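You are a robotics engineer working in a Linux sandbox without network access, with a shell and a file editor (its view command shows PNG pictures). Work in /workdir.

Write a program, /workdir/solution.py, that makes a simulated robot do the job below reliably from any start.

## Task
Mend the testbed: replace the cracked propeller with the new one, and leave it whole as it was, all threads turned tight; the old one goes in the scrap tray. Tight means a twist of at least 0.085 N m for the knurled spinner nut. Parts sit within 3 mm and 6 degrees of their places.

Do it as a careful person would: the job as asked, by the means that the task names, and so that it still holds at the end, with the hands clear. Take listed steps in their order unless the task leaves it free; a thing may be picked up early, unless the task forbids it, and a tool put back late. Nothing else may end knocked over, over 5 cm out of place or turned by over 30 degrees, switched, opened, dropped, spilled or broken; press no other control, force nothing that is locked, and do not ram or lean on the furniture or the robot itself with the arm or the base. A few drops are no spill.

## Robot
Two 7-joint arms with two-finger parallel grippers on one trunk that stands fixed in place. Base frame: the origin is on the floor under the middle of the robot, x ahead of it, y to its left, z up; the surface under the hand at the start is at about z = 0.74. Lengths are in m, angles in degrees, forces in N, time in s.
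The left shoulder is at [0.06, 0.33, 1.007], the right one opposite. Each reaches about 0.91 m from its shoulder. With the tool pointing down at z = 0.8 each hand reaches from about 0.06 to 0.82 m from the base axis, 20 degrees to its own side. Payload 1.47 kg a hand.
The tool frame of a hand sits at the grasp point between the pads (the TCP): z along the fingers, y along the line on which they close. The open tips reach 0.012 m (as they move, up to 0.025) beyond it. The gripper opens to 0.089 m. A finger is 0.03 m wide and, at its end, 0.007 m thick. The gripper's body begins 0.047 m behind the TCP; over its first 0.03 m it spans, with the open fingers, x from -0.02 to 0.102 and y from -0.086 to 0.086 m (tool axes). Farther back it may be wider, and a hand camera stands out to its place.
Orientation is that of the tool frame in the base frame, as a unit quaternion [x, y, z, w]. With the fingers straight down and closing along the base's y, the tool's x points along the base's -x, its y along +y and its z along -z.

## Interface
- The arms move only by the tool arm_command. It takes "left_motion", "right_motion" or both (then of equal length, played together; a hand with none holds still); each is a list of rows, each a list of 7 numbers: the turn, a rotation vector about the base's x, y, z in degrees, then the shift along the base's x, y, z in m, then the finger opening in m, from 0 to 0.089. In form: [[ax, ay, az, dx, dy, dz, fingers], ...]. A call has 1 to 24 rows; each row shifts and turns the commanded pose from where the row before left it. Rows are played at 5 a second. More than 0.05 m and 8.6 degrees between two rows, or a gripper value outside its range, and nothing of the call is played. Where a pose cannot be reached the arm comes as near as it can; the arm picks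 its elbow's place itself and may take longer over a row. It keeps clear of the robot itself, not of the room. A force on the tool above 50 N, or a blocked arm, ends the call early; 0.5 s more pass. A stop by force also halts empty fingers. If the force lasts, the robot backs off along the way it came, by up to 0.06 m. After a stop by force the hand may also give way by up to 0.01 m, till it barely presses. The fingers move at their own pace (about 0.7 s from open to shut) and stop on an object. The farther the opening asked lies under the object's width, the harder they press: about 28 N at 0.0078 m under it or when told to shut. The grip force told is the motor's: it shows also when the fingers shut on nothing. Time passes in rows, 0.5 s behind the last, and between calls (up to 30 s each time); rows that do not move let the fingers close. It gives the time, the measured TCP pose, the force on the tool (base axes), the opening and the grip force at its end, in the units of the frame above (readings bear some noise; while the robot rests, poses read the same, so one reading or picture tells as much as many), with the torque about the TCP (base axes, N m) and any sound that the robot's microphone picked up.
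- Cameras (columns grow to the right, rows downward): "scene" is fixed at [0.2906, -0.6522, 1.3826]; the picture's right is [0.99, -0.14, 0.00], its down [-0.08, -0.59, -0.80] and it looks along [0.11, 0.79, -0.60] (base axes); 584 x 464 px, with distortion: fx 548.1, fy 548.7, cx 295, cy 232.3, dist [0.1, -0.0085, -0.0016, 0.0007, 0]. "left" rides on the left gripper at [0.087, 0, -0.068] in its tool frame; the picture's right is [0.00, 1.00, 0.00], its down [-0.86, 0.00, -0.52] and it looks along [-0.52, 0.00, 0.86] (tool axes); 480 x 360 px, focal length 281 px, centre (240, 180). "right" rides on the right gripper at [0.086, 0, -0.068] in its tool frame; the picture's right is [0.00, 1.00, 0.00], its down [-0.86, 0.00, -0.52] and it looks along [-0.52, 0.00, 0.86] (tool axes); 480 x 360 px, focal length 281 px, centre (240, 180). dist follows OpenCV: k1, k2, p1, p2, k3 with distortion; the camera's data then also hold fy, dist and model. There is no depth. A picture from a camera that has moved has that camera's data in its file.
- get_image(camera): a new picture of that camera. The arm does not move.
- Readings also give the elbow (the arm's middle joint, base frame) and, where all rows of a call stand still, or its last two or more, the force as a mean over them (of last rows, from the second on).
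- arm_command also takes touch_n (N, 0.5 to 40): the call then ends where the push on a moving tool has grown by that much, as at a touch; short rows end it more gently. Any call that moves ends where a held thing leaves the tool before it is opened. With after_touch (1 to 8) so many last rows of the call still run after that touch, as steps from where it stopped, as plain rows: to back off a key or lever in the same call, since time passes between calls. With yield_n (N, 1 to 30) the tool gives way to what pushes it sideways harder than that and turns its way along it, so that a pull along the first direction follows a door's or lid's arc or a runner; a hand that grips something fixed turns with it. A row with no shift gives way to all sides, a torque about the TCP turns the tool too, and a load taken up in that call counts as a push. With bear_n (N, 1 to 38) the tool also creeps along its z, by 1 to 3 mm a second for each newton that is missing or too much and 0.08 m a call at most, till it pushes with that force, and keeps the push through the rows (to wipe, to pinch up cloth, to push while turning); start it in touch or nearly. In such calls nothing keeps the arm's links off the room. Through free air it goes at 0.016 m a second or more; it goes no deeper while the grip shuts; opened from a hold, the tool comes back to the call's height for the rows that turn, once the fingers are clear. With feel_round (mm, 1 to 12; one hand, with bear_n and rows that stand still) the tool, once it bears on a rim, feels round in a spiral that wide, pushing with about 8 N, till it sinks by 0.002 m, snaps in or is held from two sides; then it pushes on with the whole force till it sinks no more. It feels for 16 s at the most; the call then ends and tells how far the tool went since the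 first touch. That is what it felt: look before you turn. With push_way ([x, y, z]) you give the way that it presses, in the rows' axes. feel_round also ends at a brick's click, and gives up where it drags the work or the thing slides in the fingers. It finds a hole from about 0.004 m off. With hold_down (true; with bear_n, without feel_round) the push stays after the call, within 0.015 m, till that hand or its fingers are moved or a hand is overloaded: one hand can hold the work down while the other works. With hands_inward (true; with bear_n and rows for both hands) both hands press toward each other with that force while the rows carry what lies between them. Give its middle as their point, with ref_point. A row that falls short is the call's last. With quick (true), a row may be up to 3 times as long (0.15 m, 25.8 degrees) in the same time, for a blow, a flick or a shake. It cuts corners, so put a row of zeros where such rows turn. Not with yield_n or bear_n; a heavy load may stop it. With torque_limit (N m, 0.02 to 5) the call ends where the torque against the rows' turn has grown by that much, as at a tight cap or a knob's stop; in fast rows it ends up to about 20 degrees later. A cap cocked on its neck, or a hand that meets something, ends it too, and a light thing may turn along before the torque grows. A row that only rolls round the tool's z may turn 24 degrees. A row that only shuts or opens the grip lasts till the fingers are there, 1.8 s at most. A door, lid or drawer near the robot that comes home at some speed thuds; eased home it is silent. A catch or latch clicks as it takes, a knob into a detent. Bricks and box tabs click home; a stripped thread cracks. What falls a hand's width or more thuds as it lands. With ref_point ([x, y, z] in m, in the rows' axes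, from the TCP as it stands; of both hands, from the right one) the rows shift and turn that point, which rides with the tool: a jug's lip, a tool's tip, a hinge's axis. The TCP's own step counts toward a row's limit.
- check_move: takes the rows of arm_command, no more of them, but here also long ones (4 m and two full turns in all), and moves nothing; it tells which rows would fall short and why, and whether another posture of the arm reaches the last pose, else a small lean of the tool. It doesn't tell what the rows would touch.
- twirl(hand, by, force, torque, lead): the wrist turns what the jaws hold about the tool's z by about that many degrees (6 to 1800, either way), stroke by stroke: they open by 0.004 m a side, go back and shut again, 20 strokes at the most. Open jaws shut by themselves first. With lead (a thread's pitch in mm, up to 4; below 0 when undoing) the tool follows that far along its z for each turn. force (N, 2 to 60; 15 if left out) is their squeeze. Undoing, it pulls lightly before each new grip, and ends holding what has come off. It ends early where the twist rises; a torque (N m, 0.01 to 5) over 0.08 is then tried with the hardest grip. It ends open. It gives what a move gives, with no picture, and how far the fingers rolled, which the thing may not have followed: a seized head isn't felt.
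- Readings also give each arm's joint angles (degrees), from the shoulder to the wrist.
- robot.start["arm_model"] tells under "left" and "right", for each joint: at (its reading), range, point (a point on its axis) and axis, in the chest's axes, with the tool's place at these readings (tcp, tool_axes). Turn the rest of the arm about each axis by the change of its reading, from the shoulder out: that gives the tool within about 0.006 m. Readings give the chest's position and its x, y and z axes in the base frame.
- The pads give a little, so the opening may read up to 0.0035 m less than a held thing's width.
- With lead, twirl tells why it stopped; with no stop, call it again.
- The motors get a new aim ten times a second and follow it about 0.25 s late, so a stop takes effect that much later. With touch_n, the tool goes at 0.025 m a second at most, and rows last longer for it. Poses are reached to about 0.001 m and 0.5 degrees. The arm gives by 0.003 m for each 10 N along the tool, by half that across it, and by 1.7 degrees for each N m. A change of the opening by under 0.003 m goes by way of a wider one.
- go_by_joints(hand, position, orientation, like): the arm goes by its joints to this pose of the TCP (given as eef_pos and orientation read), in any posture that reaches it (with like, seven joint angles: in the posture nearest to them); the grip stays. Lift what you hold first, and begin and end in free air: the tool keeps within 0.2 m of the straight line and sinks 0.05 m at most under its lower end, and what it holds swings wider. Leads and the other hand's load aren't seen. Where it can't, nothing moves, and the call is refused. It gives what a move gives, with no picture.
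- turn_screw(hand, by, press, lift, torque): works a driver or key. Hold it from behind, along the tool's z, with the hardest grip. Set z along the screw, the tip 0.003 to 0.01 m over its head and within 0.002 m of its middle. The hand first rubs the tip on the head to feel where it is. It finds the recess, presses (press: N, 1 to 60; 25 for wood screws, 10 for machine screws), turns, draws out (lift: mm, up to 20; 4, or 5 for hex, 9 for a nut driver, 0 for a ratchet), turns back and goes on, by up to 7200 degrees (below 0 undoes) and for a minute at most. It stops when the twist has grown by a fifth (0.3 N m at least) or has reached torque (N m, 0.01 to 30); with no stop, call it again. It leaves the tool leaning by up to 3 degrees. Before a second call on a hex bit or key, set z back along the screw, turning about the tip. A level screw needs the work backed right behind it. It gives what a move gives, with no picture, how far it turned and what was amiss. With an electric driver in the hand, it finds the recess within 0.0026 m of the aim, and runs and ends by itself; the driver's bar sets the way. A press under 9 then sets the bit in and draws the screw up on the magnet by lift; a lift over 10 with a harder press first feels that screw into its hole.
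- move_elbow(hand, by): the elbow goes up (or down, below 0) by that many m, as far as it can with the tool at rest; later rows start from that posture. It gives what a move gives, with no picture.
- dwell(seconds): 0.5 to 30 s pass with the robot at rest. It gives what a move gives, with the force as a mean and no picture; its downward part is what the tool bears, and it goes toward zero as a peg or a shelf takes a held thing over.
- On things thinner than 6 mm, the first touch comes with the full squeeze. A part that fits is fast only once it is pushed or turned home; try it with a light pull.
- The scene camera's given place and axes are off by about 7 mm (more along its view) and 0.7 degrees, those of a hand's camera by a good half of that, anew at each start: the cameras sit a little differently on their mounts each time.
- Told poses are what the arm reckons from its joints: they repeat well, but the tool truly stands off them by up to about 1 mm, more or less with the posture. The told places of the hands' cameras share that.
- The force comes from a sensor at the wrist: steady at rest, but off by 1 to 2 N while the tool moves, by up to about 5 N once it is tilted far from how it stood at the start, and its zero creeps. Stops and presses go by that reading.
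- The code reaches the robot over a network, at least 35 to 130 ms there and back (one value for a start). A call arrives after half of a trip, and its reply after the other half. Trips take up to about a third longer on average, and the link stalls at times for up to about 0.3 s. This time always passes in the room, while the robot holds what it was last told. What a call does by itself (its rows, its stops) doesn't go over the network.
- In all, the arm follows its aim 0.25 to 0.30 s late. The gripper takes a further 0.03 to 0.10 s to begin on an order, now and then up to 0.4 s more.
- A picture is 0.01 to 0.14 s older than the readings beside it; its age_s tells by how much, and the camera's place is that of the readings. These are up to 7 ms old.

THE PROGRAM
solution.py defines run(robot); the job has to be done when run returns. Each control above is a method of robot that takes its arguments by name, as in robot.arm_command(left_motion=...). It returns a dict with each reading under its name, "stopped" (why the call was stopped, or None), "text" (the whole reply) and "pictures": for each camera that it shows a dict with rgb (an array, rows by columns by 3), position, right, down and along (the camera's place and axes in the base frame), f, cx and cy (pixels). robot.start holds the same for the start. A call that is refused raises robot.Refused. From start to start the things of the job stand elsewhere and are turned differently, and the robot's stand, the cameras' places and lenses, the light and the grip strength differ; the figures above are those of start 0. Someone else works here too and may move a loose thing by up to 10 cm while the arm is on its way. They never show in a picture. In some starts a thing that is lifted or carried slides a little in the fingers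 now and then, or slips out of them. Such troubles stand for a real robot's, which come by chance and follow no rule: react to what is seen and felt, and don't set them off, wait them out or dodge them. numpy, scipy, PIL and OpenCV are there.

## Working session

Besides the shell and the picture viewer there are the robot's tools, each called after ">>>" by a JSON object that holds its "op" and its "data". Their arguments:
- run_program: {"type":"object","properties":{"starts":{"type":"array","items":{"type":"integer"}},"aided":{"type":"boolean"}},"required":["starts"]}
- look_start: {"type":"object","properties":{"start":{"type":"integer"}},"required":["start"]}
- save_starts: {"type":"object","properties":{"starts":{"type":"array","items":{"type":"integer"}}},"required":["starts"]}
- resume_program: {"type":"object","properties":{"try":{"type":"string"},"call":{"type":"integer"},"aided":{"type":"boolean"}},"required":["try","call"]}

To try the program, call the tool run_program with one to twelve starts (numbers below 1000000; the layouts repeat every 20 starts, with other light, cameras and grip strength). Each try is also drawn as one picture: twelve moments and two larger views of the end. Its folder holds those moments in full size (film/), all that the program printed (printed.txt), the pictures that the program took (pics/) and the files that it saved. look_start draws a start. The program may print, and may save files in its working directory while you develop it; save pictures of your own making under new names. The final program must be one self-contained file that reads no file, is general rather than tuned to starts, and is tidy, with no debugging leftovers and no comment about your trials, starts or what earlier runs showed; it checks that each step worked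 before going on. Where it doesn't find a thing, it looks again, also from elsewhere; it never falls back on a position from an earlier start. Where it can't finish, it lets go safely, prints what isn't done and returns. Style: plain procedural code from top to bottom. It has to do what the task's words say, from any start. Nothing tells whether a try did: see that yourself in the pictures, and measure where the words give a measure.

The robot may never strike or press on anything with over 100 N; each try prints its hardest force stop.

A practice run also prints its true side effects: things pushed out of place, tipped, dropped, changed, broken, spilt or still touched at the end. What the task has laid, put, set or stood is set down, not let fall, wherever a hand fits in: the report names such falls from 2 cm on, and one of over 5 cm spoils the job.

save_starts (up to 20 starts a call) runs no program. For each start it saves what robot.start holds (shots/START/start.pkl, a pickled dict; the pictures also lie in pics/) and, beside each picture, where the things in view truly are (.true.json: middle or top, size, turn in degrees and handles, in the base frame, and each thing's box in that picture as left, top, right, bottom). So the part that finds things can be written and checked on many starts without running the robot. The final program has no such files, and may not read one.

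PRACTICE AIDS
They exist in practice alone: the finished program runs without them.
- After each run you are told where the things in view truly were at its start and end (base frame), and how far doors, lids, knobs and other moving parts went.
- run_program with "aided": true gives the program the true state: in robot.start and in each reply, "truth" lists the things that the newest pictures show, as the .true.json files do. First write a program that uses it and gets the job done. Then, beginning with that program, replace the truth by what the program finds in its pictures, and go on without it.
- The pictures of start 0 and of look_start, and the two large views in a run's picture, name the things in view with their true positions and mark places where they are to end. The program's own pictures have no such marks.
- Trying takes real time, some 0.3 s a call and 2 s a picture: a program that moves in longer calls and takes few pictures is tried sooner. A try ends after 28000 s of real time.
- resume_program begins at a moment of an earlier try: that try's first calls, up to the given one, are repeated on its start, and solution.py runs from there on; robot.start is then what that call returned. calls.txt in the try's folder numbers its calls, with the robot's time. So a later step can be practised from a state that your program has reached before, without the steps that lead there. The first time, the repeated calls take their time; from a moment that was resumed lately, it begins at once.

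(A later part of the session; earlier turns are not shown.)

>>> {"op": "run_program", "data": {"starts": [1000,1001,1002,1003,1004,1005,1006,1007,1008,1009], "aided": false}}

```text
start 1000: the program ran to its end; ended at 723 s after 275 calls; force stops 0; side effects: none; picture: runs/044_start1000/film.png
truly, at the start (base frame, m): new propeller middle [0.355, -0.116, 0.756], turned -57.0 degrees; thick washer middle [0.463, 0.1, 0.815], turned -90.0 degrees; wire guard middle [0.463, 0.1, 0.833], turned -90.0 degrees; knurled spinner nut middle [0.463, 0.1, 0.83], turned -90.0 degrees; cracked propeller middle [0.463, 0.1, 0.806], turned -90.0 degrees; scrap top [0.498, -0.13, 0.744], turned -90.0 degrees; propeller block middle [0.355, -0.116, 0.748], turned -57.0 degrees; scrap tray middle [0.498, -0.13, 0.751], turned -90.0 degrees; motor carton middle [0.388, -0.34, 0.75], turned -84.0 degrees; testbed leaflet middle [0.743, 0.063, 0.873], turned -79.0 degrees
truly, at the end (base frame, m): new propeller middle [0.463, 0.101, 0.806], turned -90.0 degrees; thick washer middle [0.463, 0.1, 0.815], turned -90.0 degrees; wire guard middle [0.462, 0.1, 0.833], turned -90.0 degrees; knurled spinner nut middle [0.463, 0.1, 0.83], turned 112.0 degrees; cracked propeller middle [0.498, -0.129, 0.748], turned -90.0 degrees; scrap top [0.498, -0.13, 0.744], turned -90.0 degrees; teal mailer left front ear middle [0.321, -0.529, 0.741], turned to -0.0 degrees (shut 90.0, open 0.0); green plug middle [0.36, 0.57, 0.746], turned -180.0 degrees; teal mailer left wall top middle [0.399, -0.482, 0.741], turned to -0.0 degrees (shut 90.0, open 0.0); teal mailer left inner wall middle [0.399, -0.449, 0.741], turned to -0.0 degrees (shut 90.0, open 0.0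); teal mailer left outer wall middle [0.399, -0.516, 0.741], turned to -0.0 degrees (shut 90.0, open 0.0); blue plug middle [0.415, 0.537, 0.746], turned -180.0 degrees; teal mailer front wall middle [0.32, -0.63, 0.741], turned to 0.0 degrees (shut 90.0, open 0.0); teal mailer middle [0.399, -0.63, 0.741], turned -90.0 degrees; teal mailer left back ear middle [0.477, -0.529, 0.741], turned to 0.0 degrees (shut 90.0, open 0.0); red plug middle [0.47, 0.582, 0.746], turned -180.0 degrees
truly, parts that move: teal mailer left inner wall turns from 90 (shut) to 0 (open) degrees: -0 at the start, -0 to -0 on the way, -0 at the end; teal mailer left lid wing turns from 90 (shut) to 0 (open) degrees: 0 at the start, 0 to 0 on the way, 0 at the end; teal mailer left wall top turns from 90 (shut) to 0 (open) degrees: -0 at the start, -0 to -0 on the way, -0 at the end; teal mailer left outer wall turns from 90 (shut) to 0 (open) degrees: -0 at the start, -0 to -0 on the way, -0 at the end; teal mailer left front ear turns from 90 (shut) to 0 (open) degrees: -0 at the start, -0 to -0 on the way, -0 at the end; teal mailer front wall turns from 90 (shut) to 0 (open) degrees: 0 at the start, 0 to 0 on the way, 0 at the end; teal mailer left back ear turns from 90 (shut) to 0 (open) degrees: 0 at the start, 0 to 0 on the way, 0 at the end
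The testbed is mended.

start 1001: the program ran to its end; ended at 720 s after 275 calls; force stops 0; side effects: none; picture: runs/044_start1001/film.png
truly, at the start (base frame, m): new propeller middle [0.262, 0.008, 0.756], turned -65.0 degrees; thick washer middle [0.413, 0.15, 0.815], turned -90.0 degrees; wire guard middle [0.413, 0.15, 0.833], turned -90.0 degrees; knurled spinner nut middle [0.413, 0.15, 0.83], turned -90.0 degrees; cracked propeller middle [0.413, 0.15, 0.806], turned -90.0 degrees; scrap top [0.452, -0.017, 0.744], turned 163.0 degrees; scrap tray middle [0.452, -0.017, 0.751], turned 163.0 degrees; propeller block middle [0.262, 0.008, 0.748], turned -65.0 degrees; testbed leaflet middle [0.699, 0.056, 0.873], turned -82.0 degrees
truly, at the end (base frame, m): new propeller middle [0.414, 0.15, 0.806], turned -90.0 degrees; thick washer middle [0.413, 0.15, 0.815], turned -90.0 degrees; wire guard middle [0.413, 0.15, 0.833], turned -90.0 degrees; knurled spinner nut middle [0.413, 0.15, 0.83], turned 111.0 degrees; cracked propeller middle [0.452, -0.016, 0.748], turned -17.0 degrees; scrap top [0.452, -0.017, 0.744], turned 163.0 degrees; teal mailer left front ear middle [0.271, -0.479, 0.741], turned to -0.0 degrees (shut 90.0, open 0.0); teal mailer left outer wall middle [0.349, -0.466, 0.741], turned to -0.0 degrees (shut 90.0, open 0.0); teal mailer left wall top middle [0.349, -0.432, 0.741], turned to -0.0 degrees (shut 90.0, open 0.0); teal mailer front wall middle [0.269, -0.58, 0.741], turned to 0.0 degrees (shut 90.0, open 0.0); teal mailer left inner wall middle [0.349, -0.399, 0.741], turned to -0.0 degrees (shut 90.0, open 0.0); teal mailer middle [0.349, -0.58, 0.741], turned -90.0 degrees; teal mailer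 left back ear middle [0.426, -0.479, 0.741], turned to 0.0 degrees (shut 90.0, open 0.0); teal mailer back wall middle [0.428, -0.58, 0.741], turned to -0.0 degrees (shut 90.0, open 0.0); motor carton middle [0.338, -0.29, 0.75], turned -84.0 degrees; teal mailer right front ear middle [0.271, -0.681, 0.741], turned to -0.0 degrees (shut 90.0, open 0.0)
truly, parts that move: teal mailer left front ear turns from 90 (shut) to 0 (open) degrees: -0 at the start, -0 to -0 on the way, -0 at the end; teal mailer left outer wall turns from 90 (shut) to 0 (open) degrees: -0 at the start, -0 to -0 on the way, -0 at the end; teal mailer left wall top turns from 90 (shut) to 0 (open) degrees: -0 at the start, -0 to -0 on the way, -0 at the end; teal mailer front wall turns from 90 (shut) to 0 (open) degrees: 0 at the start, 0 to 0 on the way, 0 at the end; teal mailer left inner wall turns from 90 (shut) to 0 (open) degrees: -0 at the start, -0 to -0 on the way, -0 at the end; teal mailer left back ear turns from 90 (shut) to 0 (open) degrees: 0 at the start, 0 to 0 on the way, 0 at the end; teal mailer back wall turns from 90 (shut) to 0 (open) degrees: -0 at the start, -0 to -0 on the way, -0 at the end; teal mailer right front ear turns from 90 (shut) to 0 (open) degrees: -0 at the start, -0 to -0 on the way, -0 at the end
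The testbed is mended.

start 1002: the program ran to its end; ended at 744 s after 292 calls; force stops 0; side effects: none; picture: runs/044_start1002/film.png
truly, at the start (base frame, m): new propeller middle [0.396, -0.163, 0.756], turned -106.0 degrees; thick washer middle [0.463, 0.05, 0.815], turned -90.0 degrees; wire guard middle [0.463, 0.05, 0.833], turned -90.0 degrees; knurled spinner nut middle [0.463, 0.05, 0.83], turned -90.0 degrees; cracked propeller middle [0.463, 0.05, 0.806], turned -90.0 degrees; scrap top [0.498, -0.18, 0.744], turned -90.0 degrees; scrap tray middle [0.498, -0.18, 0.751], turned -90.0 degrees; propeller block middle [0.396, -0.163, 0.748], turned -106.0 degrees; motor carton middle [0.388, -0.39, 0.75], turned -84.0 degrees; teal mailer left inner wall middle [0.399, -0.499, 0.741], turned to -0.0 degrees (shut 90.0, open 0.0)
truly, at the end (base frame, m): new propeller middle [0.463, 0.051, 0.806], turned -90.0 degrees; thick washer middle [0.463, 0.05, 0.815], turned -90.0 degrees; wire guard middle [0.462, 0.05, 0.833], turned -90.0 degrees; knurled spinner nut middle [0.463, 0.05, 0.83], turned 112.0 degrees; cracked propeller middle [0.499, -0.18, 0.748], turned -90.0 degrees; scrap top [0.498, -0.18, 0.744], turned -90.0 degrees; teal mailer left front ear middle [0.321, -0.579, 0.741], turned to -0.0 degrees (shut 90.0, open 0.0); motor carton middle [0.388, -0.39, 0.75], turned -84.0 degrees; teal mailer left inner wall middle [0.399, -0.499, 0.741], turned to -0.0 degrees (shut 90.0, open 0.0); teal mailer left wall top middle [0.399, -0.532, 0.741], turned to -0.0 degrees (shut 90.0, open 0.0); teal mailer left outer wall middle [0.399, -0.566, 0.741], turned to -0.0 degrees (shut 90.0, open 0.0); teal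 mailer front wall middle [0.32, -0.68, 0.741], turned to 0.0 degrees (shut 90.0, open 0.0); teal mailer left back ear middle [0.477, -0.579, 0.741], turned to 0.0 degrees (shut 90.0, open 0.0); teal mailer middle [0.399, -0.68, 0.741], turned -90.0 degrees; teal mailer back wall middle [0.478, -0.68, 0.741], turned to -0.0 degrees (shut 90.0, open 0.0); teal mailer left lid wing middle [0.556, -0.586, 0.741], turned to 0.0 degrees (shut 90.0, open 0.0)
truly, parts that move: teal mailer left inner wall turns from 90 (shut) to 0 (open) degrees: -0 at the start, -0 to -0 on the way, -0 at the end; teal mailer left front ear turns from 90 (shut) to 0 (open) degrees: -0 at the start, -0 to -0 on the way, -0 at the end; teal mailer left wall top turns from 90 (shut) to 0 (open) degrees: -0 at the start, -0 to -0 on the way, -0 at the end; teal mailer left outer wall turns from 90 (shut) to 0 (open) degrees: -0 at the start, -0 to -0 on the way, -0 at the end; teal mailer front wall turns from 90 (shut) to 0 (open) degrees: 0 at the start, 0 to 0 on the way, 0 at the end; teal mailer left back ear turns from 90 (shut) to 0 (open) degrees: 0 at the start, 0 to 0 on the way, 0 at the end; teal mailer back wall turns from 90 (shut) to 0 (open) degrees: -0 at the start, -0 to -0 on the way, -0 at the end; teal mailer left lid wing turns from 90 (shut) to 0 (open) degrees: 0 at the start, 0 to 0 on the way, 0 at the end
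Mishap: the guard is not between the fingers
The testbed is mended.

start 1003: the program ran to its end; ended at 729 s after 275 calls; force stops 0; side effects: none; picture: runs/044_start1003/film.png
truly, at the start (base frame, m): new propeller middle [0.327, -0.001, 0.756], turned -102.0 degrees; thick washer middle [0.413, 0.2, 0.815], turned -90.0 degrees; wire guard middle [0.413, 0.2, 0.833], turned -90.0 degrees; knurled spinner nut middle [0.413, 0.2, 0.83], turned -90.0 degrees; cracked propeller middle [0.413, 0.2, 0.806], turned -90.0 degrees; scrap top [0.448, -0.03, 0.744], turned -90.0 degrees; testbed leaflet middle [0.696, 0.223, 0.873], turned -70.0 degrees; scrap tray middle [0.448, -0.03, 0.751], turned -90.0 degrees; propeller block middle [0.327, -0.001, 0.748], turned -102.0 degrees; motor carton middle [0.338, -0.24, 0.75], turned -84.0 degrees; yellow plug middle [0.475, 0.62, 0.746], turned 180.0 degrees; blue plug middle [0.365, 0.637, 0.746], turned 180.0 degrees
truly, at the end (base frame, m): new propeller middle [0.413, 0.2, 0.806], turned -90.0 degrees; thick washer middle [0.413, 0.2, 0.815], turned -89.0 degrees; wire guard middle [0.413, 0.2, 0.833], turned -90.0 degrees; knurled spinner nut middle [0.413, 0.2, 0.83], turned 112.0 degrees; cracked propeller middle [0.448, -0.029, 0.748], turned -90.0 degrees; scrap top [0.448, -0.03, 0.744], turned -90.0 degrees; teal mailer front wall middle [0.269, -0.53, 0.741], turned to 0.0 degrees (shut 90.0, open 0.0); teal mailer left front ear middle [0.271, -0.429, 0.741], turned to -0.0 degrees (shut 90.0, open 0.0); teal mailer middle [0.349, -0.53, 0.741], turned -90.0 degrees; teal mailer left outer wall middle [0.349, -0.416, 0.741], turned to -0.0 degrees (shut 90.0,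 open 0.0); teal mailer left wall top middle [0.349, -0.382, 0.741], turned to -0.0 degrees (shut 90.0, open 0.0); teal mailer left inner wall middle [0.349, -0.349, 0.741], turned to -0.0 degrees (shut 90.0, open 0.0); teal mailer right front ear middle [0.271, -0.631, 0.741], turned to -0.0 degrees (shut 90.0, open 0.0); teal mailer back wall middle [0.428, -0.53, 0.741], turned to -0.0 degrees (shut 90.0, open 0.0); blue plug middle [0.365, 0.637, 0.746], turned 180.0 degrees; teal mailer right outer wall middle [0.349, -0.644, 0.741], turned to -0.0 degrees (shut 90.0, open 0.0)
truly, parts that move: teal mailer left outer wall turns from 90 (shut) to 0 (open) degrees: -0 at the start, -0 to -0 on the way, -0 at the end; teal mailer left wall top turns from 90 (shut) to 0 (open) degrees: -0 at the start, -0 to -0 on the way, -0 at the end; teal mailer left inner wall turns from 90 (shut) to 0 (open) degrees: -0 at the start, -0 to -0 on the way, -0 at the end; teal mailer left back ear turns from 90 (shut) to 0 (open) degrees: 0 at the start, 0 to 0 on the way, 0 at the end; teal mailer back wall turns from 90 (shut) to 0 (open) degrees: -0 at the start, -0 to -0 on the way, -0 at the end; teal mailer left lid wing turns from 90 (shut) to 0 (open) degrees: 0 at the start, 0 to 0 on the way, 0 at the end; teal mailer lid turns from 90 (shut) to 0 (open) degrees: -0 at the start, -0 to -0 on the way, -0 at the end; teal mailer front wall turns from 90 (shut) to 0 (open) degrees: 0 at the start, 0 to 0 on the way, 0 at the end
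The testbed is mended.

start 1004: the program ran to its end; ended at 715 s after 274 calls; force stops 0; side effects: none; picture: runs/044_start1004/film.png
truly, at the start (base frame, m): new propeller middle [0.28, -0.132, 0.756], turned -87.0 degrees; thick washer middle [0.413, 0.05, 0.815], turned -90.0 degrees; wire guard middle [0.413, 0.05, 0.833], turned -90.0 degrees; knurled spinner nut middle [0.413, 0.05, 0.83], turned -90.0 degrees; cracked propeller middle [0.413, 0.05, 0.806], turned -90.0 degrees; scrap top [0.446, -0.097, 0.744], turned 4.0 degrees; scrap tray middle [0.446, -0.097, 0.751], turned 4.0 degrees; propeller block middle [0.28, -0.132, 0.748], turned -87.0 degrees; motor carton middle [0.338, -0.39, 0.75], turned -84.0 degrees; testbed leaflet middle [0.704, 0.049, 0.873], turned -80.0 degrees
truly, at the end (base frame, m): new propeller middle [0.413, 0.051, 0.806], turned -90.0 degrees; thick washer middle [0.413, 0.05, 0.815], turned -90.0 degrees; wire guard middle [0.413, 0.05, 0.833], turned -90.0 degrees; knurled spinner nut middle [0.413, 0.05, 0.83], turned 111.0 degrees; cracked propeller middle [0.446, -0.097, 0.748], turned -176.0 degrees; scrap top [0.446, -0.097, 0.744], turned 4.0 degrees; blue plug middle [0.365, 0.487, 0.746], turned -180.0 degrees; teal mailer left inner wall middle [0.349, -0.499, 0.741], turned to -0.0 degrees (shut 90.0, open 0.0); motor carton middle [0.338, -0.39, 0.75], turned -84.0 degrees; teal mailer left wall top middle [0.349, -0.532, 0.741], turned to -0.0 degrees (shut 90.0, open 0.0); teal mailer left front ear middle [0.271, -0.579, 0.741], turned to -0.0 degrees (shut 90.0, open 0.0); teal mailer left outer wall middle [0.349, -0.566, 0.741], turned to -0.0 degrees (shut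 90.0, open 0.0); red plug middle [0.42, 0.532, 0.746], turned -180.0 degrees; teal mailer left back ear middle [0.427, -0.579, 0.741], turned to 0.0 degrees (shut 90.0, open 0.0); yellow plug middle [0.475, 0.47, 0.746], turned -180.0 degrees; teal mailer front wall middle [0.27, -0.68, 0.741], turned to 0.0 degrees (shut 90.0, open 0.0)
truly, parts that move: teal mailer left inner wall turns from 90 (shut) to 0 (open) degrees: -0 at the start, -0 to -0 on the way, -0 at the end; teal mailer left lid wing turns from 90 (shut) to 0 (open) degrees: 0 at the start, 0 to 0 on the way, 0 at the end; teal mailer left wall top turns from 90 (shut) to 0 (open) degrees: -0 at the start, -0 to -0 on the way, -0 at the end; teal mailer left front ear turns from 90 (shut) to 0 (open) degrees: -0 at the start, -0 to -0 on the way, -0 at the end; teal mailer left outer wall turns from 90 (shut) to 0 (open) degrees: -0 at the start, -0 to -0 on the way, -0 at the end; teal mailer left back ear turns from 90 (shut) to 0 (open) degrees: 0 at the start, 0 to 0 on the way, 0 at the end; teal mailer front wall turns from 90 (shut) to 0 (open) degrees: 0 at the start, 0 to 0 on the way, 0 at the end
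The testbed is mended.

start 1005: the program ran to its end; ended at 729 s after 274 calls; force stops 0; side effects: none; picture: runs/044_start1005/film.png
truly, at the start (base frame, m): new propeller middle [0.396, -0.169, 0.756], turned -123.0 degrees; thick washer middle [0.513, 0.05, 0.815], turned -90.0 degrees; wire guard middle [0.513, 0.05, 0.833], turned -90.0 degrees; knurled spinner nut middle [0.513, 0.05, 0.83], turned -90.0 degrees; cracked propeller middle [0.513, 0.05, 0.806], turned -90.0 degrees; scrap top [0.548, -0.18, 0.744], turned -90.0 degrees; propeller block middle [0.396, -0.169, 0.748], turned -123.0 degrees; scrap tray middle [0.548, -0.18, 0.751], turned -90.0 degrees; blue plug middle [0.465, 0.487, 0.746], turned -180.0 degrees
truly, at the end (base frame, m): new propeller middle [0.513, 0.05, 0.806], turned -90.0 degrees; thick washer middle [0.513, 0.05, 0.815], turned -89.0 degrees; wire guard middle [0.513, 0.051, 0.833], turned -90.0 degrees; knurled spinner nut middle [0.513, 0.05, 0.83], turned 111.0 degrees; cracked propeller middle [0.548, -0.178, 0.748], turned -90.0 degrees; scrap top [0.548, -0.18, 0.744], turned -90.0 degrees; green plug middle [0.41, 0.52, 0.746], turned -180.0 degrees; teal mailer left front ear middle [0.371, -0.579, 0.741], turned to -0.0 degrees (shut 90.0, open 0.0); motor carton middle [0.438, -0.39, 0.75], turned -84.0 degrees; teal mailer left inner wall middle [0.449, -0.499, 0.741], turned to -0.0 degrees (shut 90.0, open 0.0); teal mailer left wall top middle [0.449, -0.532, 0.741], turned to -0.0 degrees (shut 90.0, open 0.0); blue plug middle [0.465, 0.487, 0.746], turned -180.0 degrees; teal mailer left outer wall middle [0.449, -0.566, 0.741], turned to -0.0 degrees (shut 90.0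, open 0.0); teal mailer front wall middle [0.37, -0.68, 0.741], turned to 0.0 degrees (shut 90.0, open 0.0); red plug middle [0.52, 0.532, 0.746], turned -180.0 degrees; teal mailer middle [0.449, -0.68, 0.741], turned -90.0 degrees
truly, parts that move: teal mailer left inner wall turns from 90 (shut) to 0 (open) degrees: -0 at the start, -0 to -0 on the way, -0 at the end; teal mailer left wall top turns from 90 (shut) to 0 (open) degrees: -0 at the start, -0 to -0 on the way, -0 at the end; teal mailer left outer wall turns from 90 (shut) to 0 (open) degrees: -0 at the start, -0 to -0 on the way, -0 at the end; teal mailer left back ear turns from 90 (shut) to 0 (open) degrees: 0 at the start, 0 to 0 on the way, 0 at the end; teal mailer left front ear turns from 90 (shut) to 0 (open) degrees: -0 at the start, -0 to -0 on the way, -0 at the end; teal mailer front wall turns from 90 (shut) to 0 (open) degrees: 0 at the start, 0 to 0 on the way, 0 at the end
The testbed is mended.

start 1006: the program ran to its end; ended at 722 s after 274 calls; force stops 0; side effects: none; picture: runs/044_start1006/film.png
truly, at the start (base frame, m): new propeller middle [0.377, -0.058, 0.756], turned -110.0 degrees; thick washer middle [0.513, 0.15, 0.815], turned -90.0 degrees; wire guard middle [0.513, 0.15, 0.833], turned -90.0 degrees; knurled spinner nut middle [0.513, 0.15, 0.83], turned -90.0 degrees; cracked propeller middle [0.513, 0.15, 0.806], turned -90.0 degrees; scrap top [0.548, -0.08, 0.744], turned -90.0 degrees; propeller block middle [0.377, -0.058, 0.748], turned -110.0 degrees; scrap tray middle [0.548, -0.08, 0.751], turned -90.0 degrees; motor carton middle [0.438, -0.29, 0.75], turned -84.0 degrees
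truly, at the end (base frame, m): new propeller middle [0.513, 0.151, 0.806], turned -90.0 degrees; thick washer middle [0.513, 0.15, 0.815], turned -90.0 degrees; wire guard middle [0.513, 0.151, 0.833], turned -90.0 degrees; knurled spinner nut middle [0.513, 0.15, 0.83], turned 112.0 degrees; teal mailer left front ear middle [0.371, -0.479, 0.741], turned to -0.0 degrees (shut 90.0, open 0.0); teal mailer front wall middle [0.37, -0.58, 0.741], turned to 0.0 degrees (shut 90.0, open 0.0); teal mailer left outer wall middle [0.449, -0.466, 0.741], turned to -0.0 degrees (shut 90.0, open 0.0); green plug middle [0.41, 0.62, 0.746], turned -180.0 degrees; teal mailer middle [0.449, -0.58, 0.741], turned -90.0 degrees; blue plug middle [0.465, 0.587, 0.746], turned -180.0 degrees; teal mailer right front ear middle [0.371, -0.681, 0.741], turned to -0.0 degrees (shut 90.0, open 0.0); teal mailer back wall middle [0.528, -0.58, 0.741], turned to -0.0 degrees (shut 90.0, open 0.0); teal mailer right outer wall middle [0.449, -0.694, 0.741], turned to -0.0 degrees (shut 90.0, open 0.0)
truly, parts that move: teal mailer left front ear turns from 90 (shut) to 0 (open) degrees: -0 at the start, -0 to -0 on the way, -0 at the end; teal mailer left outer wall turns from 90 (shut) to 0 (open) degrees: -0 at the start, -0 to -0 on the way, -0 at the end; teal mailer left wall top turns from 90 (shut) to 0 (open) degrees: -0 at the start, -0 to -0 on the way, -0 at the end; teal mailer left inner wall turns from 90 (shut) to 0 (open) degrees: -0 at the start, -0 to -0 on the way, -0 at the end; teal mailer left back ear turns from 90 (shut) to 0 (open) degrees: 0 at the start, 0 to 0 on the way, 0 at the end; teal mailer back wall turns from 90 (shut) to 0 (open) degrees: -0 at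 the start, -0 to -0 on the way, -0 at the end; teal mailer front wall turns from 90 (shut) to 0 (open) degrees: 0 at the start, 0 to 0 on the way, 0 at the end; teal mailer right front ear turns from 90 (shut) to 0 (open) degrees: -0 at the start, -0 to -0 on the way, -0 at the end
The testbed is mended.

start 1007: the program ran to its end; ended at 713 s after 274 calls; force stops 0; side effects: none; picture: runs/044_start1007/film.png
truly, at the start (base frame, m): new propeller middle [0.257, -0.208, 0.756], turned -98.0 degrees; thick washer middle [0.413, 0.0, 0.815], turned -90.0 degrees; wire guard middle [0.413, 0.0, 0.833], turned -90.0 degrees; knurled spinner nut middle [0.413, 0.0, 0.83], turned -90.0 degrees; cracked propeller middle [0.413, 0.0, 0.806], turned -90.0 degrees; scrap top [0.404, -0.219, 0.744], turned -99.0 degrees; scrap tray middle [0.404, -0.219, 0.751], turned -99.0 degrees; propeller block middle [0.257, -0.208, 0.748], turned -98.0 degrees; motor carton middle [0.338, -0.44, 0.75], turned -84.0 degrees; teal mailer left inner wall middle [0.349, -0.549, 0.741], turned to -0.0 degrees (shut 90.0, open 0.0)
truly, at the end (base frame, m): new propeller middle [0.413, 0.001, 0.806], turned -90.0 degrees; thick washer middle [0.413, 0.0, 0.815], turned -90.0 degrees; wire guard middle [0.413, 0.001, 0.833], turned -90.0 degrees; knurled spinner nut middle [0.413, 0.0, 0.83], turned 111.0 degrees; cracked propeller middle [0.404, -0.218, 0.748], turned -99.0 degrees; motor carton middle [0.338, -0.44, 0.75], turned -84.0 degrees; teal mailer left inner wall middle [0.349, -0.549, 0.741], turned to -0.0 degrees (shut 90.0, open 0.0); teal mailer left wall top middle [0.349, -0.582, 0.741], turned to -0.0 degrees (shut 90.0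, open 0.0); teal mailer left front ear middle [0.271, -0.629, 0.741], turned to -0.0 degrees (shut 90.0, open 0.0); teal mailer left outer wall middle [0.349, -0.616, 0.741], turned to -0.0 degrees (shut 90.0, open 0.0); teal mailer left back ear middle [0.427, -0.629, 0.741], turned to 0.0 degrees (shut 90.0, open 0.0); teal mailer front wall middle [0.27, -0.73, 0.741], turned to 0.0 degrees (shut 90.0, open 0.0); teal mailer middle [0.349, -0.73, 0.741], turned -90.0 degrees; teal mailer left lid wing middle [0.506, -0.636, 0.741], turned to 0.0 degrees (shut 90.0, open 0.0); scrap tray middle [0.404, -0.219, 0.751], turned -99.0 degrees; teal mailer back wall middle [0.428, -0.73, 0.741], turned to -0.0 degrees (shut 90.0, open 0.0)
truly, parts that move: teal mailer left inner wall turns from 90 (shut) to 0 (open) degrees: -0 at the start, -0 to -0 on the way, -0 at the end; teal mailer left wall top turns from 90 (shut) to 0 (open) degrees: -0 at the start, -0 to -0 on the way, -0 at the end; teal mailer left outer wall turns from 90 (shut) to 0 (open) degrees: -0 at the start, -0 to -0 on the way, -0 at the end; teal mailer left back ear turns from 90 (shut) to 0 (open) degrees: 0 at the start, 0 to 0 on the way, 0 at the end; teal mailer left lid wing turns from 90 (shut) to 0 (open) degrees: 0 at the start, 0 to 0 on the way, 0 at the end; teal mailer left front ear turns from 90 (shut) to 0 (open) degrees: -0 at the start, -0 to -0 on the way, -0 at the end; teal mailer front wall turns from 90 (shut) to 0 (open) degrees: 0 at the start, 0 to 0 on the way, 0 at the end; teal mailer back wall turns from 90 (shut) to 0 (open) degrees: -0 at the start, -0 to -0 on the way, -0 at the end
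The testbed is mended.

start 1008: the program ran to its end; ended at 880 s after 376 calls; force stops 0; side effects: none; picture: runs/044_start1008/film.png
truly, at the start (base frame, m): new propeller middle [0.356, -0.112, 0.756], turned -74.0 degrees; thick washer middle [0.413, 0.1, 0.815], turned -90.0 degrees; wire guard middle [0.413, 0.1, 0.833], turned -90.0 degrees; knurled spinner nut middle [0.413, 0.1, 0.83], turned -90.0 degrees; cracked propeller middle [0.413, 0.1, 0.806], turned -90.0 degrees; scrap top [0.448, -0.13, 0.744], turned -90.0 degrees; propeller block middle [0.356, -0.112, 0.748], turned -74.0 degrees; scrap tray middle [0.448, -0.13, 0.751], turned -90.0 degrees; motor carton middle [0.338, -0.34, 0.75], turned -84.0 degrees
truly, at the end (base frame, m): new propeller middle [0.413, 0.1, 0.806], turned -90.0 degrees; thick washer middle [0.413, 0.1, 0.815], turned -90.0 degrees; wire guard middle [0.413, 0.1, 0.833], turned -90.0 degrees; knurled spinner nut middle [0.413, 0.1, 0.83], turned 111.0 degrees; teal mailer left front ear middle [0.271, -0.529, 0.741], turned to -0.0 degrees (shut 90.0, open 0.0); teal mailer left wall top middle [0.349, -0.482, 0.741], turned to -0.0 degrees (shut 90.0, open 0.0); teal mailer left inner wall middle [0.349, -0.449, 0.741], turned to -0.0 degrees (shut 90.0, open 0.0); teal mailer left outer wall middle [0.349, -0.516, 0.741], turned to -0.0 degrees (shut 90.0, open 0.0); green plug middle [0.31, 0.57, 0.746], turned 180.0 degrees; blue plug middle [0.365, 0.537, 0.746], turned 180.0 degrees; teal mailer front wall middle [0.269, -0.63, 0.741], turned to 0.0 degrees (shut 90.0, open 0.0); teal mailer left back ear middle [0.426, -0.529, 0.741], turned to 0.0 degrees (shut 90.0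, open 0.0); teal mailer middle [0.349, -0.63, 0.741], turned -90.0 degrees; red plug middle [0.42, 0.582, 0.746], turned 180.0 degrees; yellow plug middle [0.475, 0.52, 0.746], turned 180.0 degrees; teal mailer back wall middle [0.428, -0.63, 0.741], turned to -0.0 degrees (shut 90.0, open 0.0)
truly, parts that move: teal mailer left wall top turns from 90 (shut) to 0 (open) degrees: -0 at the start, -0 to -0 on the way, -0 at the end; teal mailer left inner wall turns from 90 (shut) to 0 (open) degrees: -0 at the start, -0 to -0 on the way, -0 at the end; teal mailer left outer wall turns from 90 (shut) to 0 (open) degrees: -0 at the start, -0 to -0 on the way, -0 at the end; teal mailer left back ear turns from 90 (shut) to 0 (open) degrees: 0 at the start, 0 to 0 on the way, 0 at the end; teal mailer left lid wing turns from 90 (shut) to 0 (open) degrees: 0 at the start, 0 to 0 on the way, 0 at the end; teal mailer lid turns from 90 (shut) to 0 (open) degrees: -0 at the start, -0 to -0 on the way, -0 at the end; teal mailer left front ear turns from 90 (shut) to 0 (open) degrees: -0 at the start, -0 to -0 on the way, -0 at the end; teal mailer front wall turns from 90 (shut) to 0 (open) degrees: 0 at the start, 0 to 0 on the way, 0 at the end
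Mishap: the guard has slipped out
Mishap: the washer was not found
Mishap: the washer is not between the fingers
The testbed is mended.

start 1009: the program ran to its end; ended at 726 s after 274 calls; force stops 0; side effects: none; picture: runs/044_start1009/film.png
truly, at the start (base frame, m): new propeller middle [0.436, -0.152, 0.756], turned -110.0 degrees; thick washer middle [0.513, 0.1, 0.815], turned -90.0 degrees; wire guard middle [0.513, 0.1, 0.833], turned -90.0 degrees; knurled spinner nut middle [0.513, 0.1, 0.83], turned -90.0 degrees; cracked propeller middle [0.513, 0.1, 0.806], turned -90.0 degrees; scrap top [0.548, -0.13, 0.744], turned -90.0 degrees; propeller block middle [0.436, -0.152, 0.748], turned -110.0 degrees; motor carton middle [0.438, -0.34, 0.75], turned -84.0 degrees; scrap tray middle [0.548, -0.13, 0.751], turned -90.0 degrees; testbed leaflet middle [0.783, 0.01, 0.873], turned -81.0 degrees
truly, at the end (base frame, m): new propeller middle [0.513, 0.1, 0.806], turned -90.0 degrees; thick washer middle [0.513, 0.1, 0.815], turned -90.0 degrees; wire guard middle [0.513, 0.1, 0.833], turned -90.0 degrees; knurled spinner nut middle [0.513, 0.1, 0.83], turned 111.0 degrees; cracked propeller middle [0.548, -0.129, 0.748], turned -90.0 degrees; scrap top [0.548, -0.13, 0.744], turned -90.0 degrees; teal mailer left front ear middle [0.371, -0.529, 0.741], turned to -0.0 degrees (shut 90.0, open 0.0); green plug middle [0.41, 0.57, 0.746], turned 180.0 degrees; teal mailer left wall top middle [0.449, -0.482, 0.741], turned to -0.0 degrees (shut 90.0, open 0.0); teal mailer left outer wall middle [0.449, -0.516, 0.741], turned to -0.0 degrees (shut 90.0, open 0.0); teal mailer front wall middle [0.369, -0.63,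 0.741], turned to 0.0 degrees (shut 90.0, open 0.0); blue plug middle [0.465, 0.537, 0.746], turned 180.0 degrees; teal mailer middle [0.449, -0.63, 0.741], turned -90.0 degrees; red plug middle [0.52, 0.582, 0.746], turned 180.0 degrees; teal mailer right front ear middle [0.371, -0.731, 0.741], turned to -0.0 degrees (shut 90.0, open 0.0); teal mailer back wall middle [0.528, -0.63, 0.741], turned to -0.0 degrees (shut 90.0, open 0.0)
truly, parts that move: teal mailer left front ear turns from 90 (shut) to 0 (open) degrees: -0 at the start, -0 to -0 on the way, -0 at the end; teal mailer left wall top turns from 90 (shut) to 0 (open) degrees: -0 at the start, -0 to -0 on the way, -0 at the end; teal mailer left inner wall turns from 90 (shut) to 0 (open) degrees: -0 at the start, -0 to -0 on the way, -0 at the end; teal mailer left outer wall turns from 90 (shut) to 0 (open) degrees: -0 at the start, -0 to -0 on the way, -0 at the end; teal mailer left back ear turns from 90 (shut) to 0 (open) degrees: 0 at the start, 0 to 0 on the way, 0 at the end; teal mailer back wall turns from 90 (shut) to 0 (open) degrees: -0 at the start, -0 to -0 on the way, -0 at the end; teal mailer front wall turns from 90 (shut) to 0 (open) degrees: 0 at the start, 0 to 0 on the way, 0 at the end; teal mailer right front ear turns from 90 (shut) to 0 (open) degrees: -0 at the start, -0 to -0 on the way, -0 at the end
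The testbed is mended.
```

```bash
cd /workdir; md5sum solution.py; ls runs | tail -15; ls runs/044_start1006 runs/044_start1006/film; cat runs/044_start1006/printed.txt; echo; cat runs/044_start1008/printed.txt
```

```text
4e1204f353644c6dc4af741405f31fc7  solution.py
043_start247
043_start254
043_start261
043_start275
043_start296
044_start1000
044_start1001
044_start1002
044_start1003
044_start1004
044_start1005
044_start1006
044_start1007
044_start1008
044_start1009
runs/044_start1006:
calls.txt
film
film.png
pics
printed.txt
solution.py

runs/044_start1006/film:
00_0s.png
01_18s.png
02_38s.png
03_56s.png
04_145s.png
05_264s.png
06_293s.png
07_346s.png
08_405s.png
09_475s.png
10_600s.png
11_722s.png
The testbed is mended.

Mishap: the guard has slipped out
Mishap: the washer was not found
Mishap: the washer is not between the fingers
The testbed is mended.
```

View /workdir/runs/044_start1006/film.png

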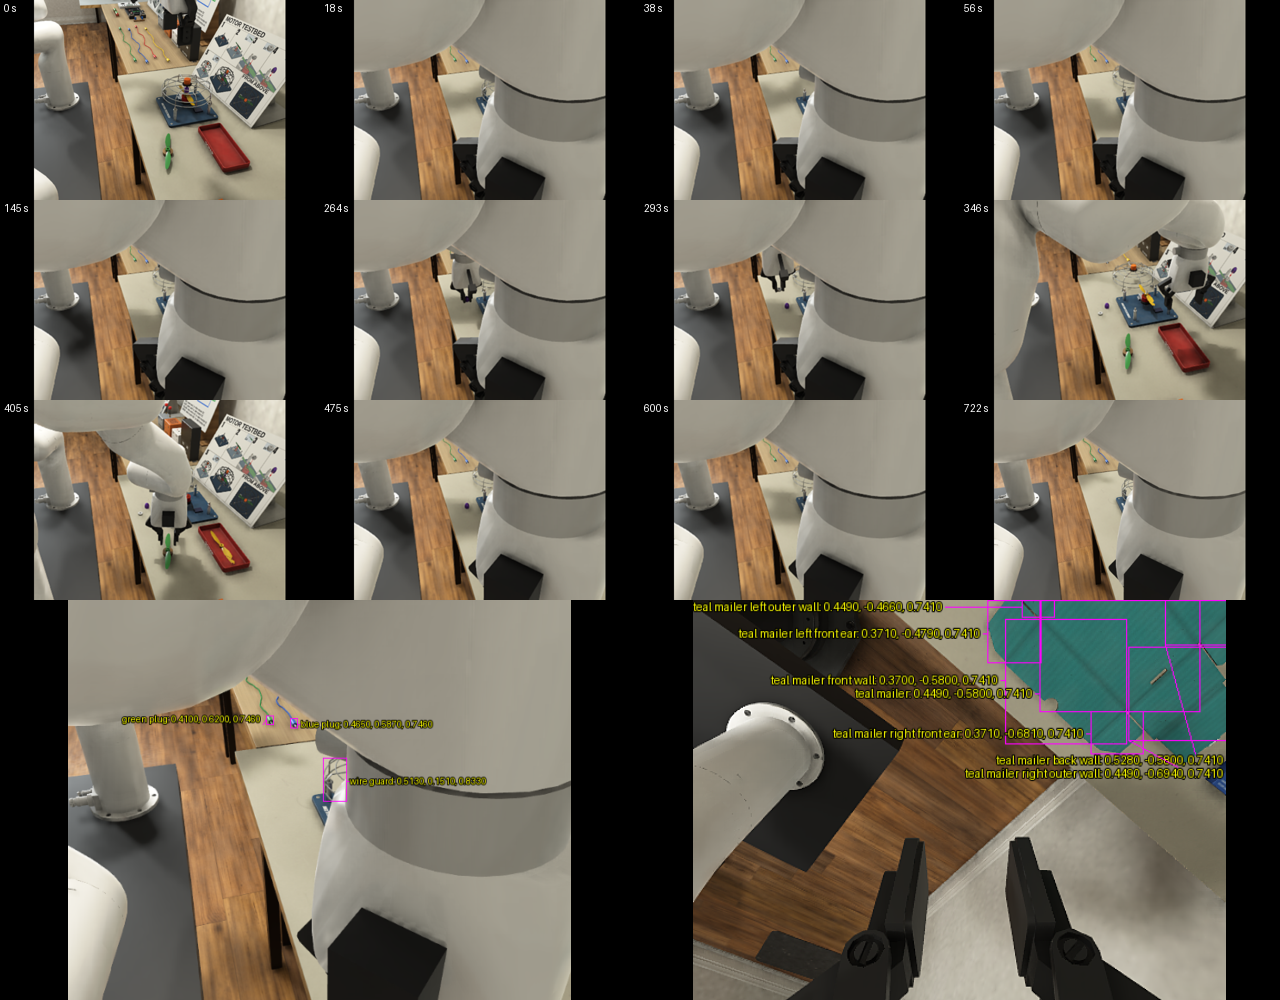

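View /workdir/runs/044_start1008/film.png

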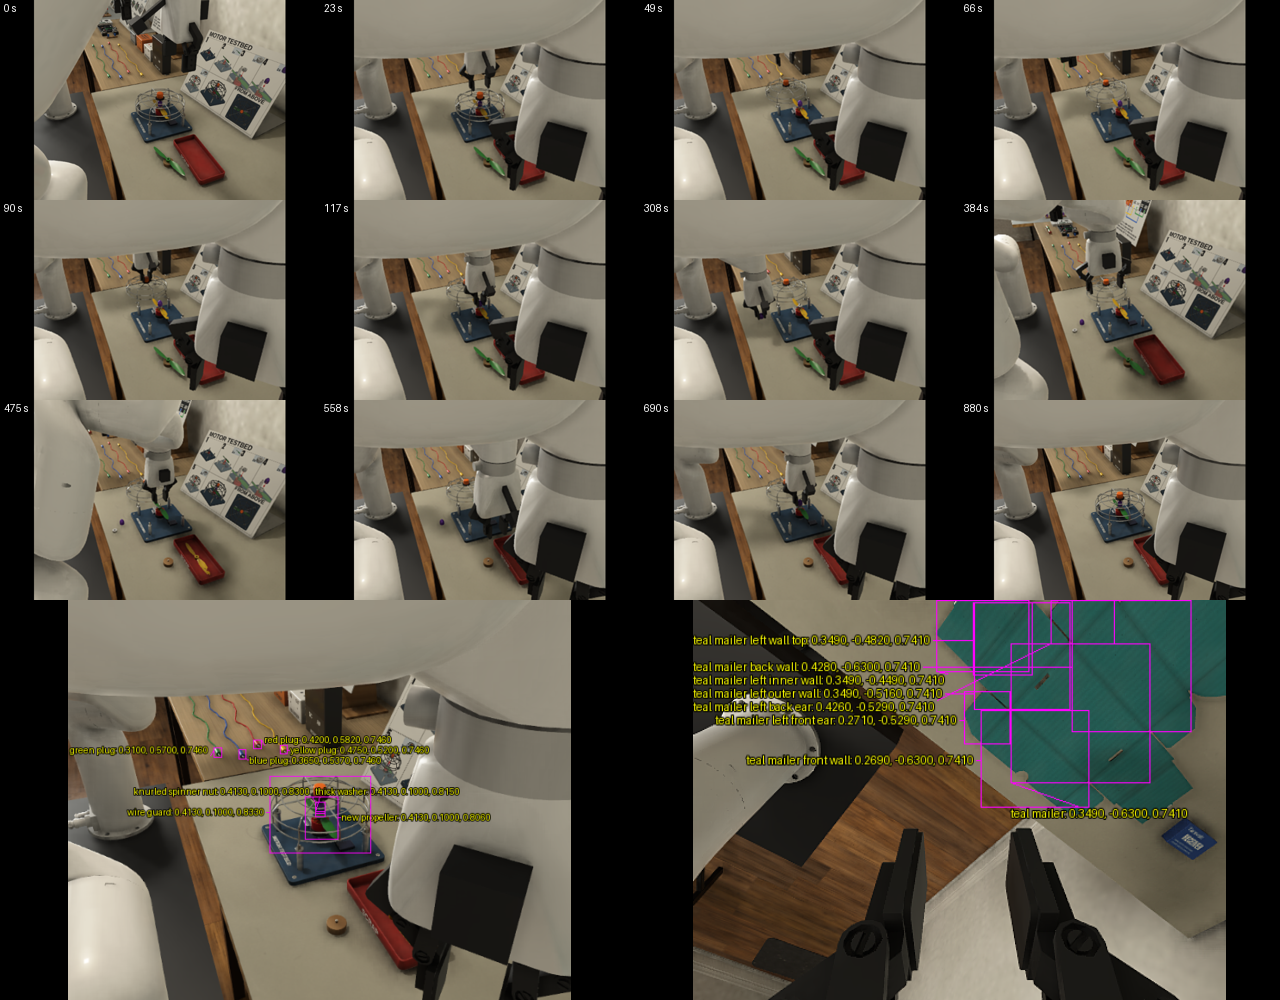

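```bash
cd /workdir; for s in 1000 1001 1002 1003 1004 1005 1006 1007 1008 1009; do echo == $s $(wc -l < runs/044_start$s/calls.txt) $(tail -1 runs/044_start$s/calls.txt | cut -c1-80); grep -n twirl runs/044_start$s/calls.txt | cut -c1-260; done
```

```text
== 1000 275 275 723.3 s arm_command
52:52 145.7 s twirl
54:54 217.1 s twirl
56:56 247.5 s twirl
229:229 537.1 s twirl
235:235 602.0 s twirl
237:237 667.2 s twirl
== 1001 275 275 720.4 s arm_command
52:52 142.9 s twirl
54:54 213.2 s twirl
56:56 243.6 s twirl
229:229 534.4 s twirl
235:235 599.4 s twirl
237:237 665.0 s twirl
== 1002 292 292 744.1 s arm_command
52:52 143.1 s twirl
54:54 214.5 s twirl
56:56 244.8 s twirl
228:228 531.1 s twirl
234:234 595.6 s twirl
236:236 660.1 s twirl
== 1003 275 275 728.9 s arm_command
52:52 145.5 s twirl
54:54 216.8 s twirl
56:56 247.1 s twirl
229:229 541.8 s twirl
235:235 616.9 s twirl
237:237 672.4 s twirl
== 1004 274 274 714.6 s arm_command
52:52 143.3 s twirl
54:54 214.4 s twirl
56:56 244.6 s twirl
228:228 529.5 s twirl
234:234 594.0 s twirl
236:236 657.9 s twirl
== 1005 274 274 729.0 s arm_command
52:52 145.2 s twirl
54:54 218.4 s twirl
56:56 250.2 s twirl
228:228 539.3 s twirl
234:234 605.7 s twirl
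236:236 671.1 s twirl
== 1006 274 274 722.1 s arm_command
52:52 145.3 s twirl
54:54 218.1 s twirl
56:56 248.9 s twirl
228:228 534.4 s twirl
234:234 599.6 s twirl
236:236 665.9 s twirl
== 1007 274 274 712.6 s arm_command
52:52 142.8 s twirl
54:54 213.5 s twirl
56:56 244.1 s twirl
228:228 527.2 s twirl
234:234 592.6 s twirl
236:236 655.9 s twirl
== 1008 376 376 879.7 s arm_command
79:79 189.5 s twirl
81:81 261.6 s twirl
83:83 292.5 s twirl
330:330 689.7 s twirl
336:336 754.9 s twirl
338:338 821.5 s twirl
== 1009 274 274 726.4 s arm_command
52:52 143.4 s twirl
54:54 215.0 s twirl
56:56 245.5 s twirl
228:228 538.0 s twirl
234:234 601.9 s twirl
236:236 667.3 s twirl
```

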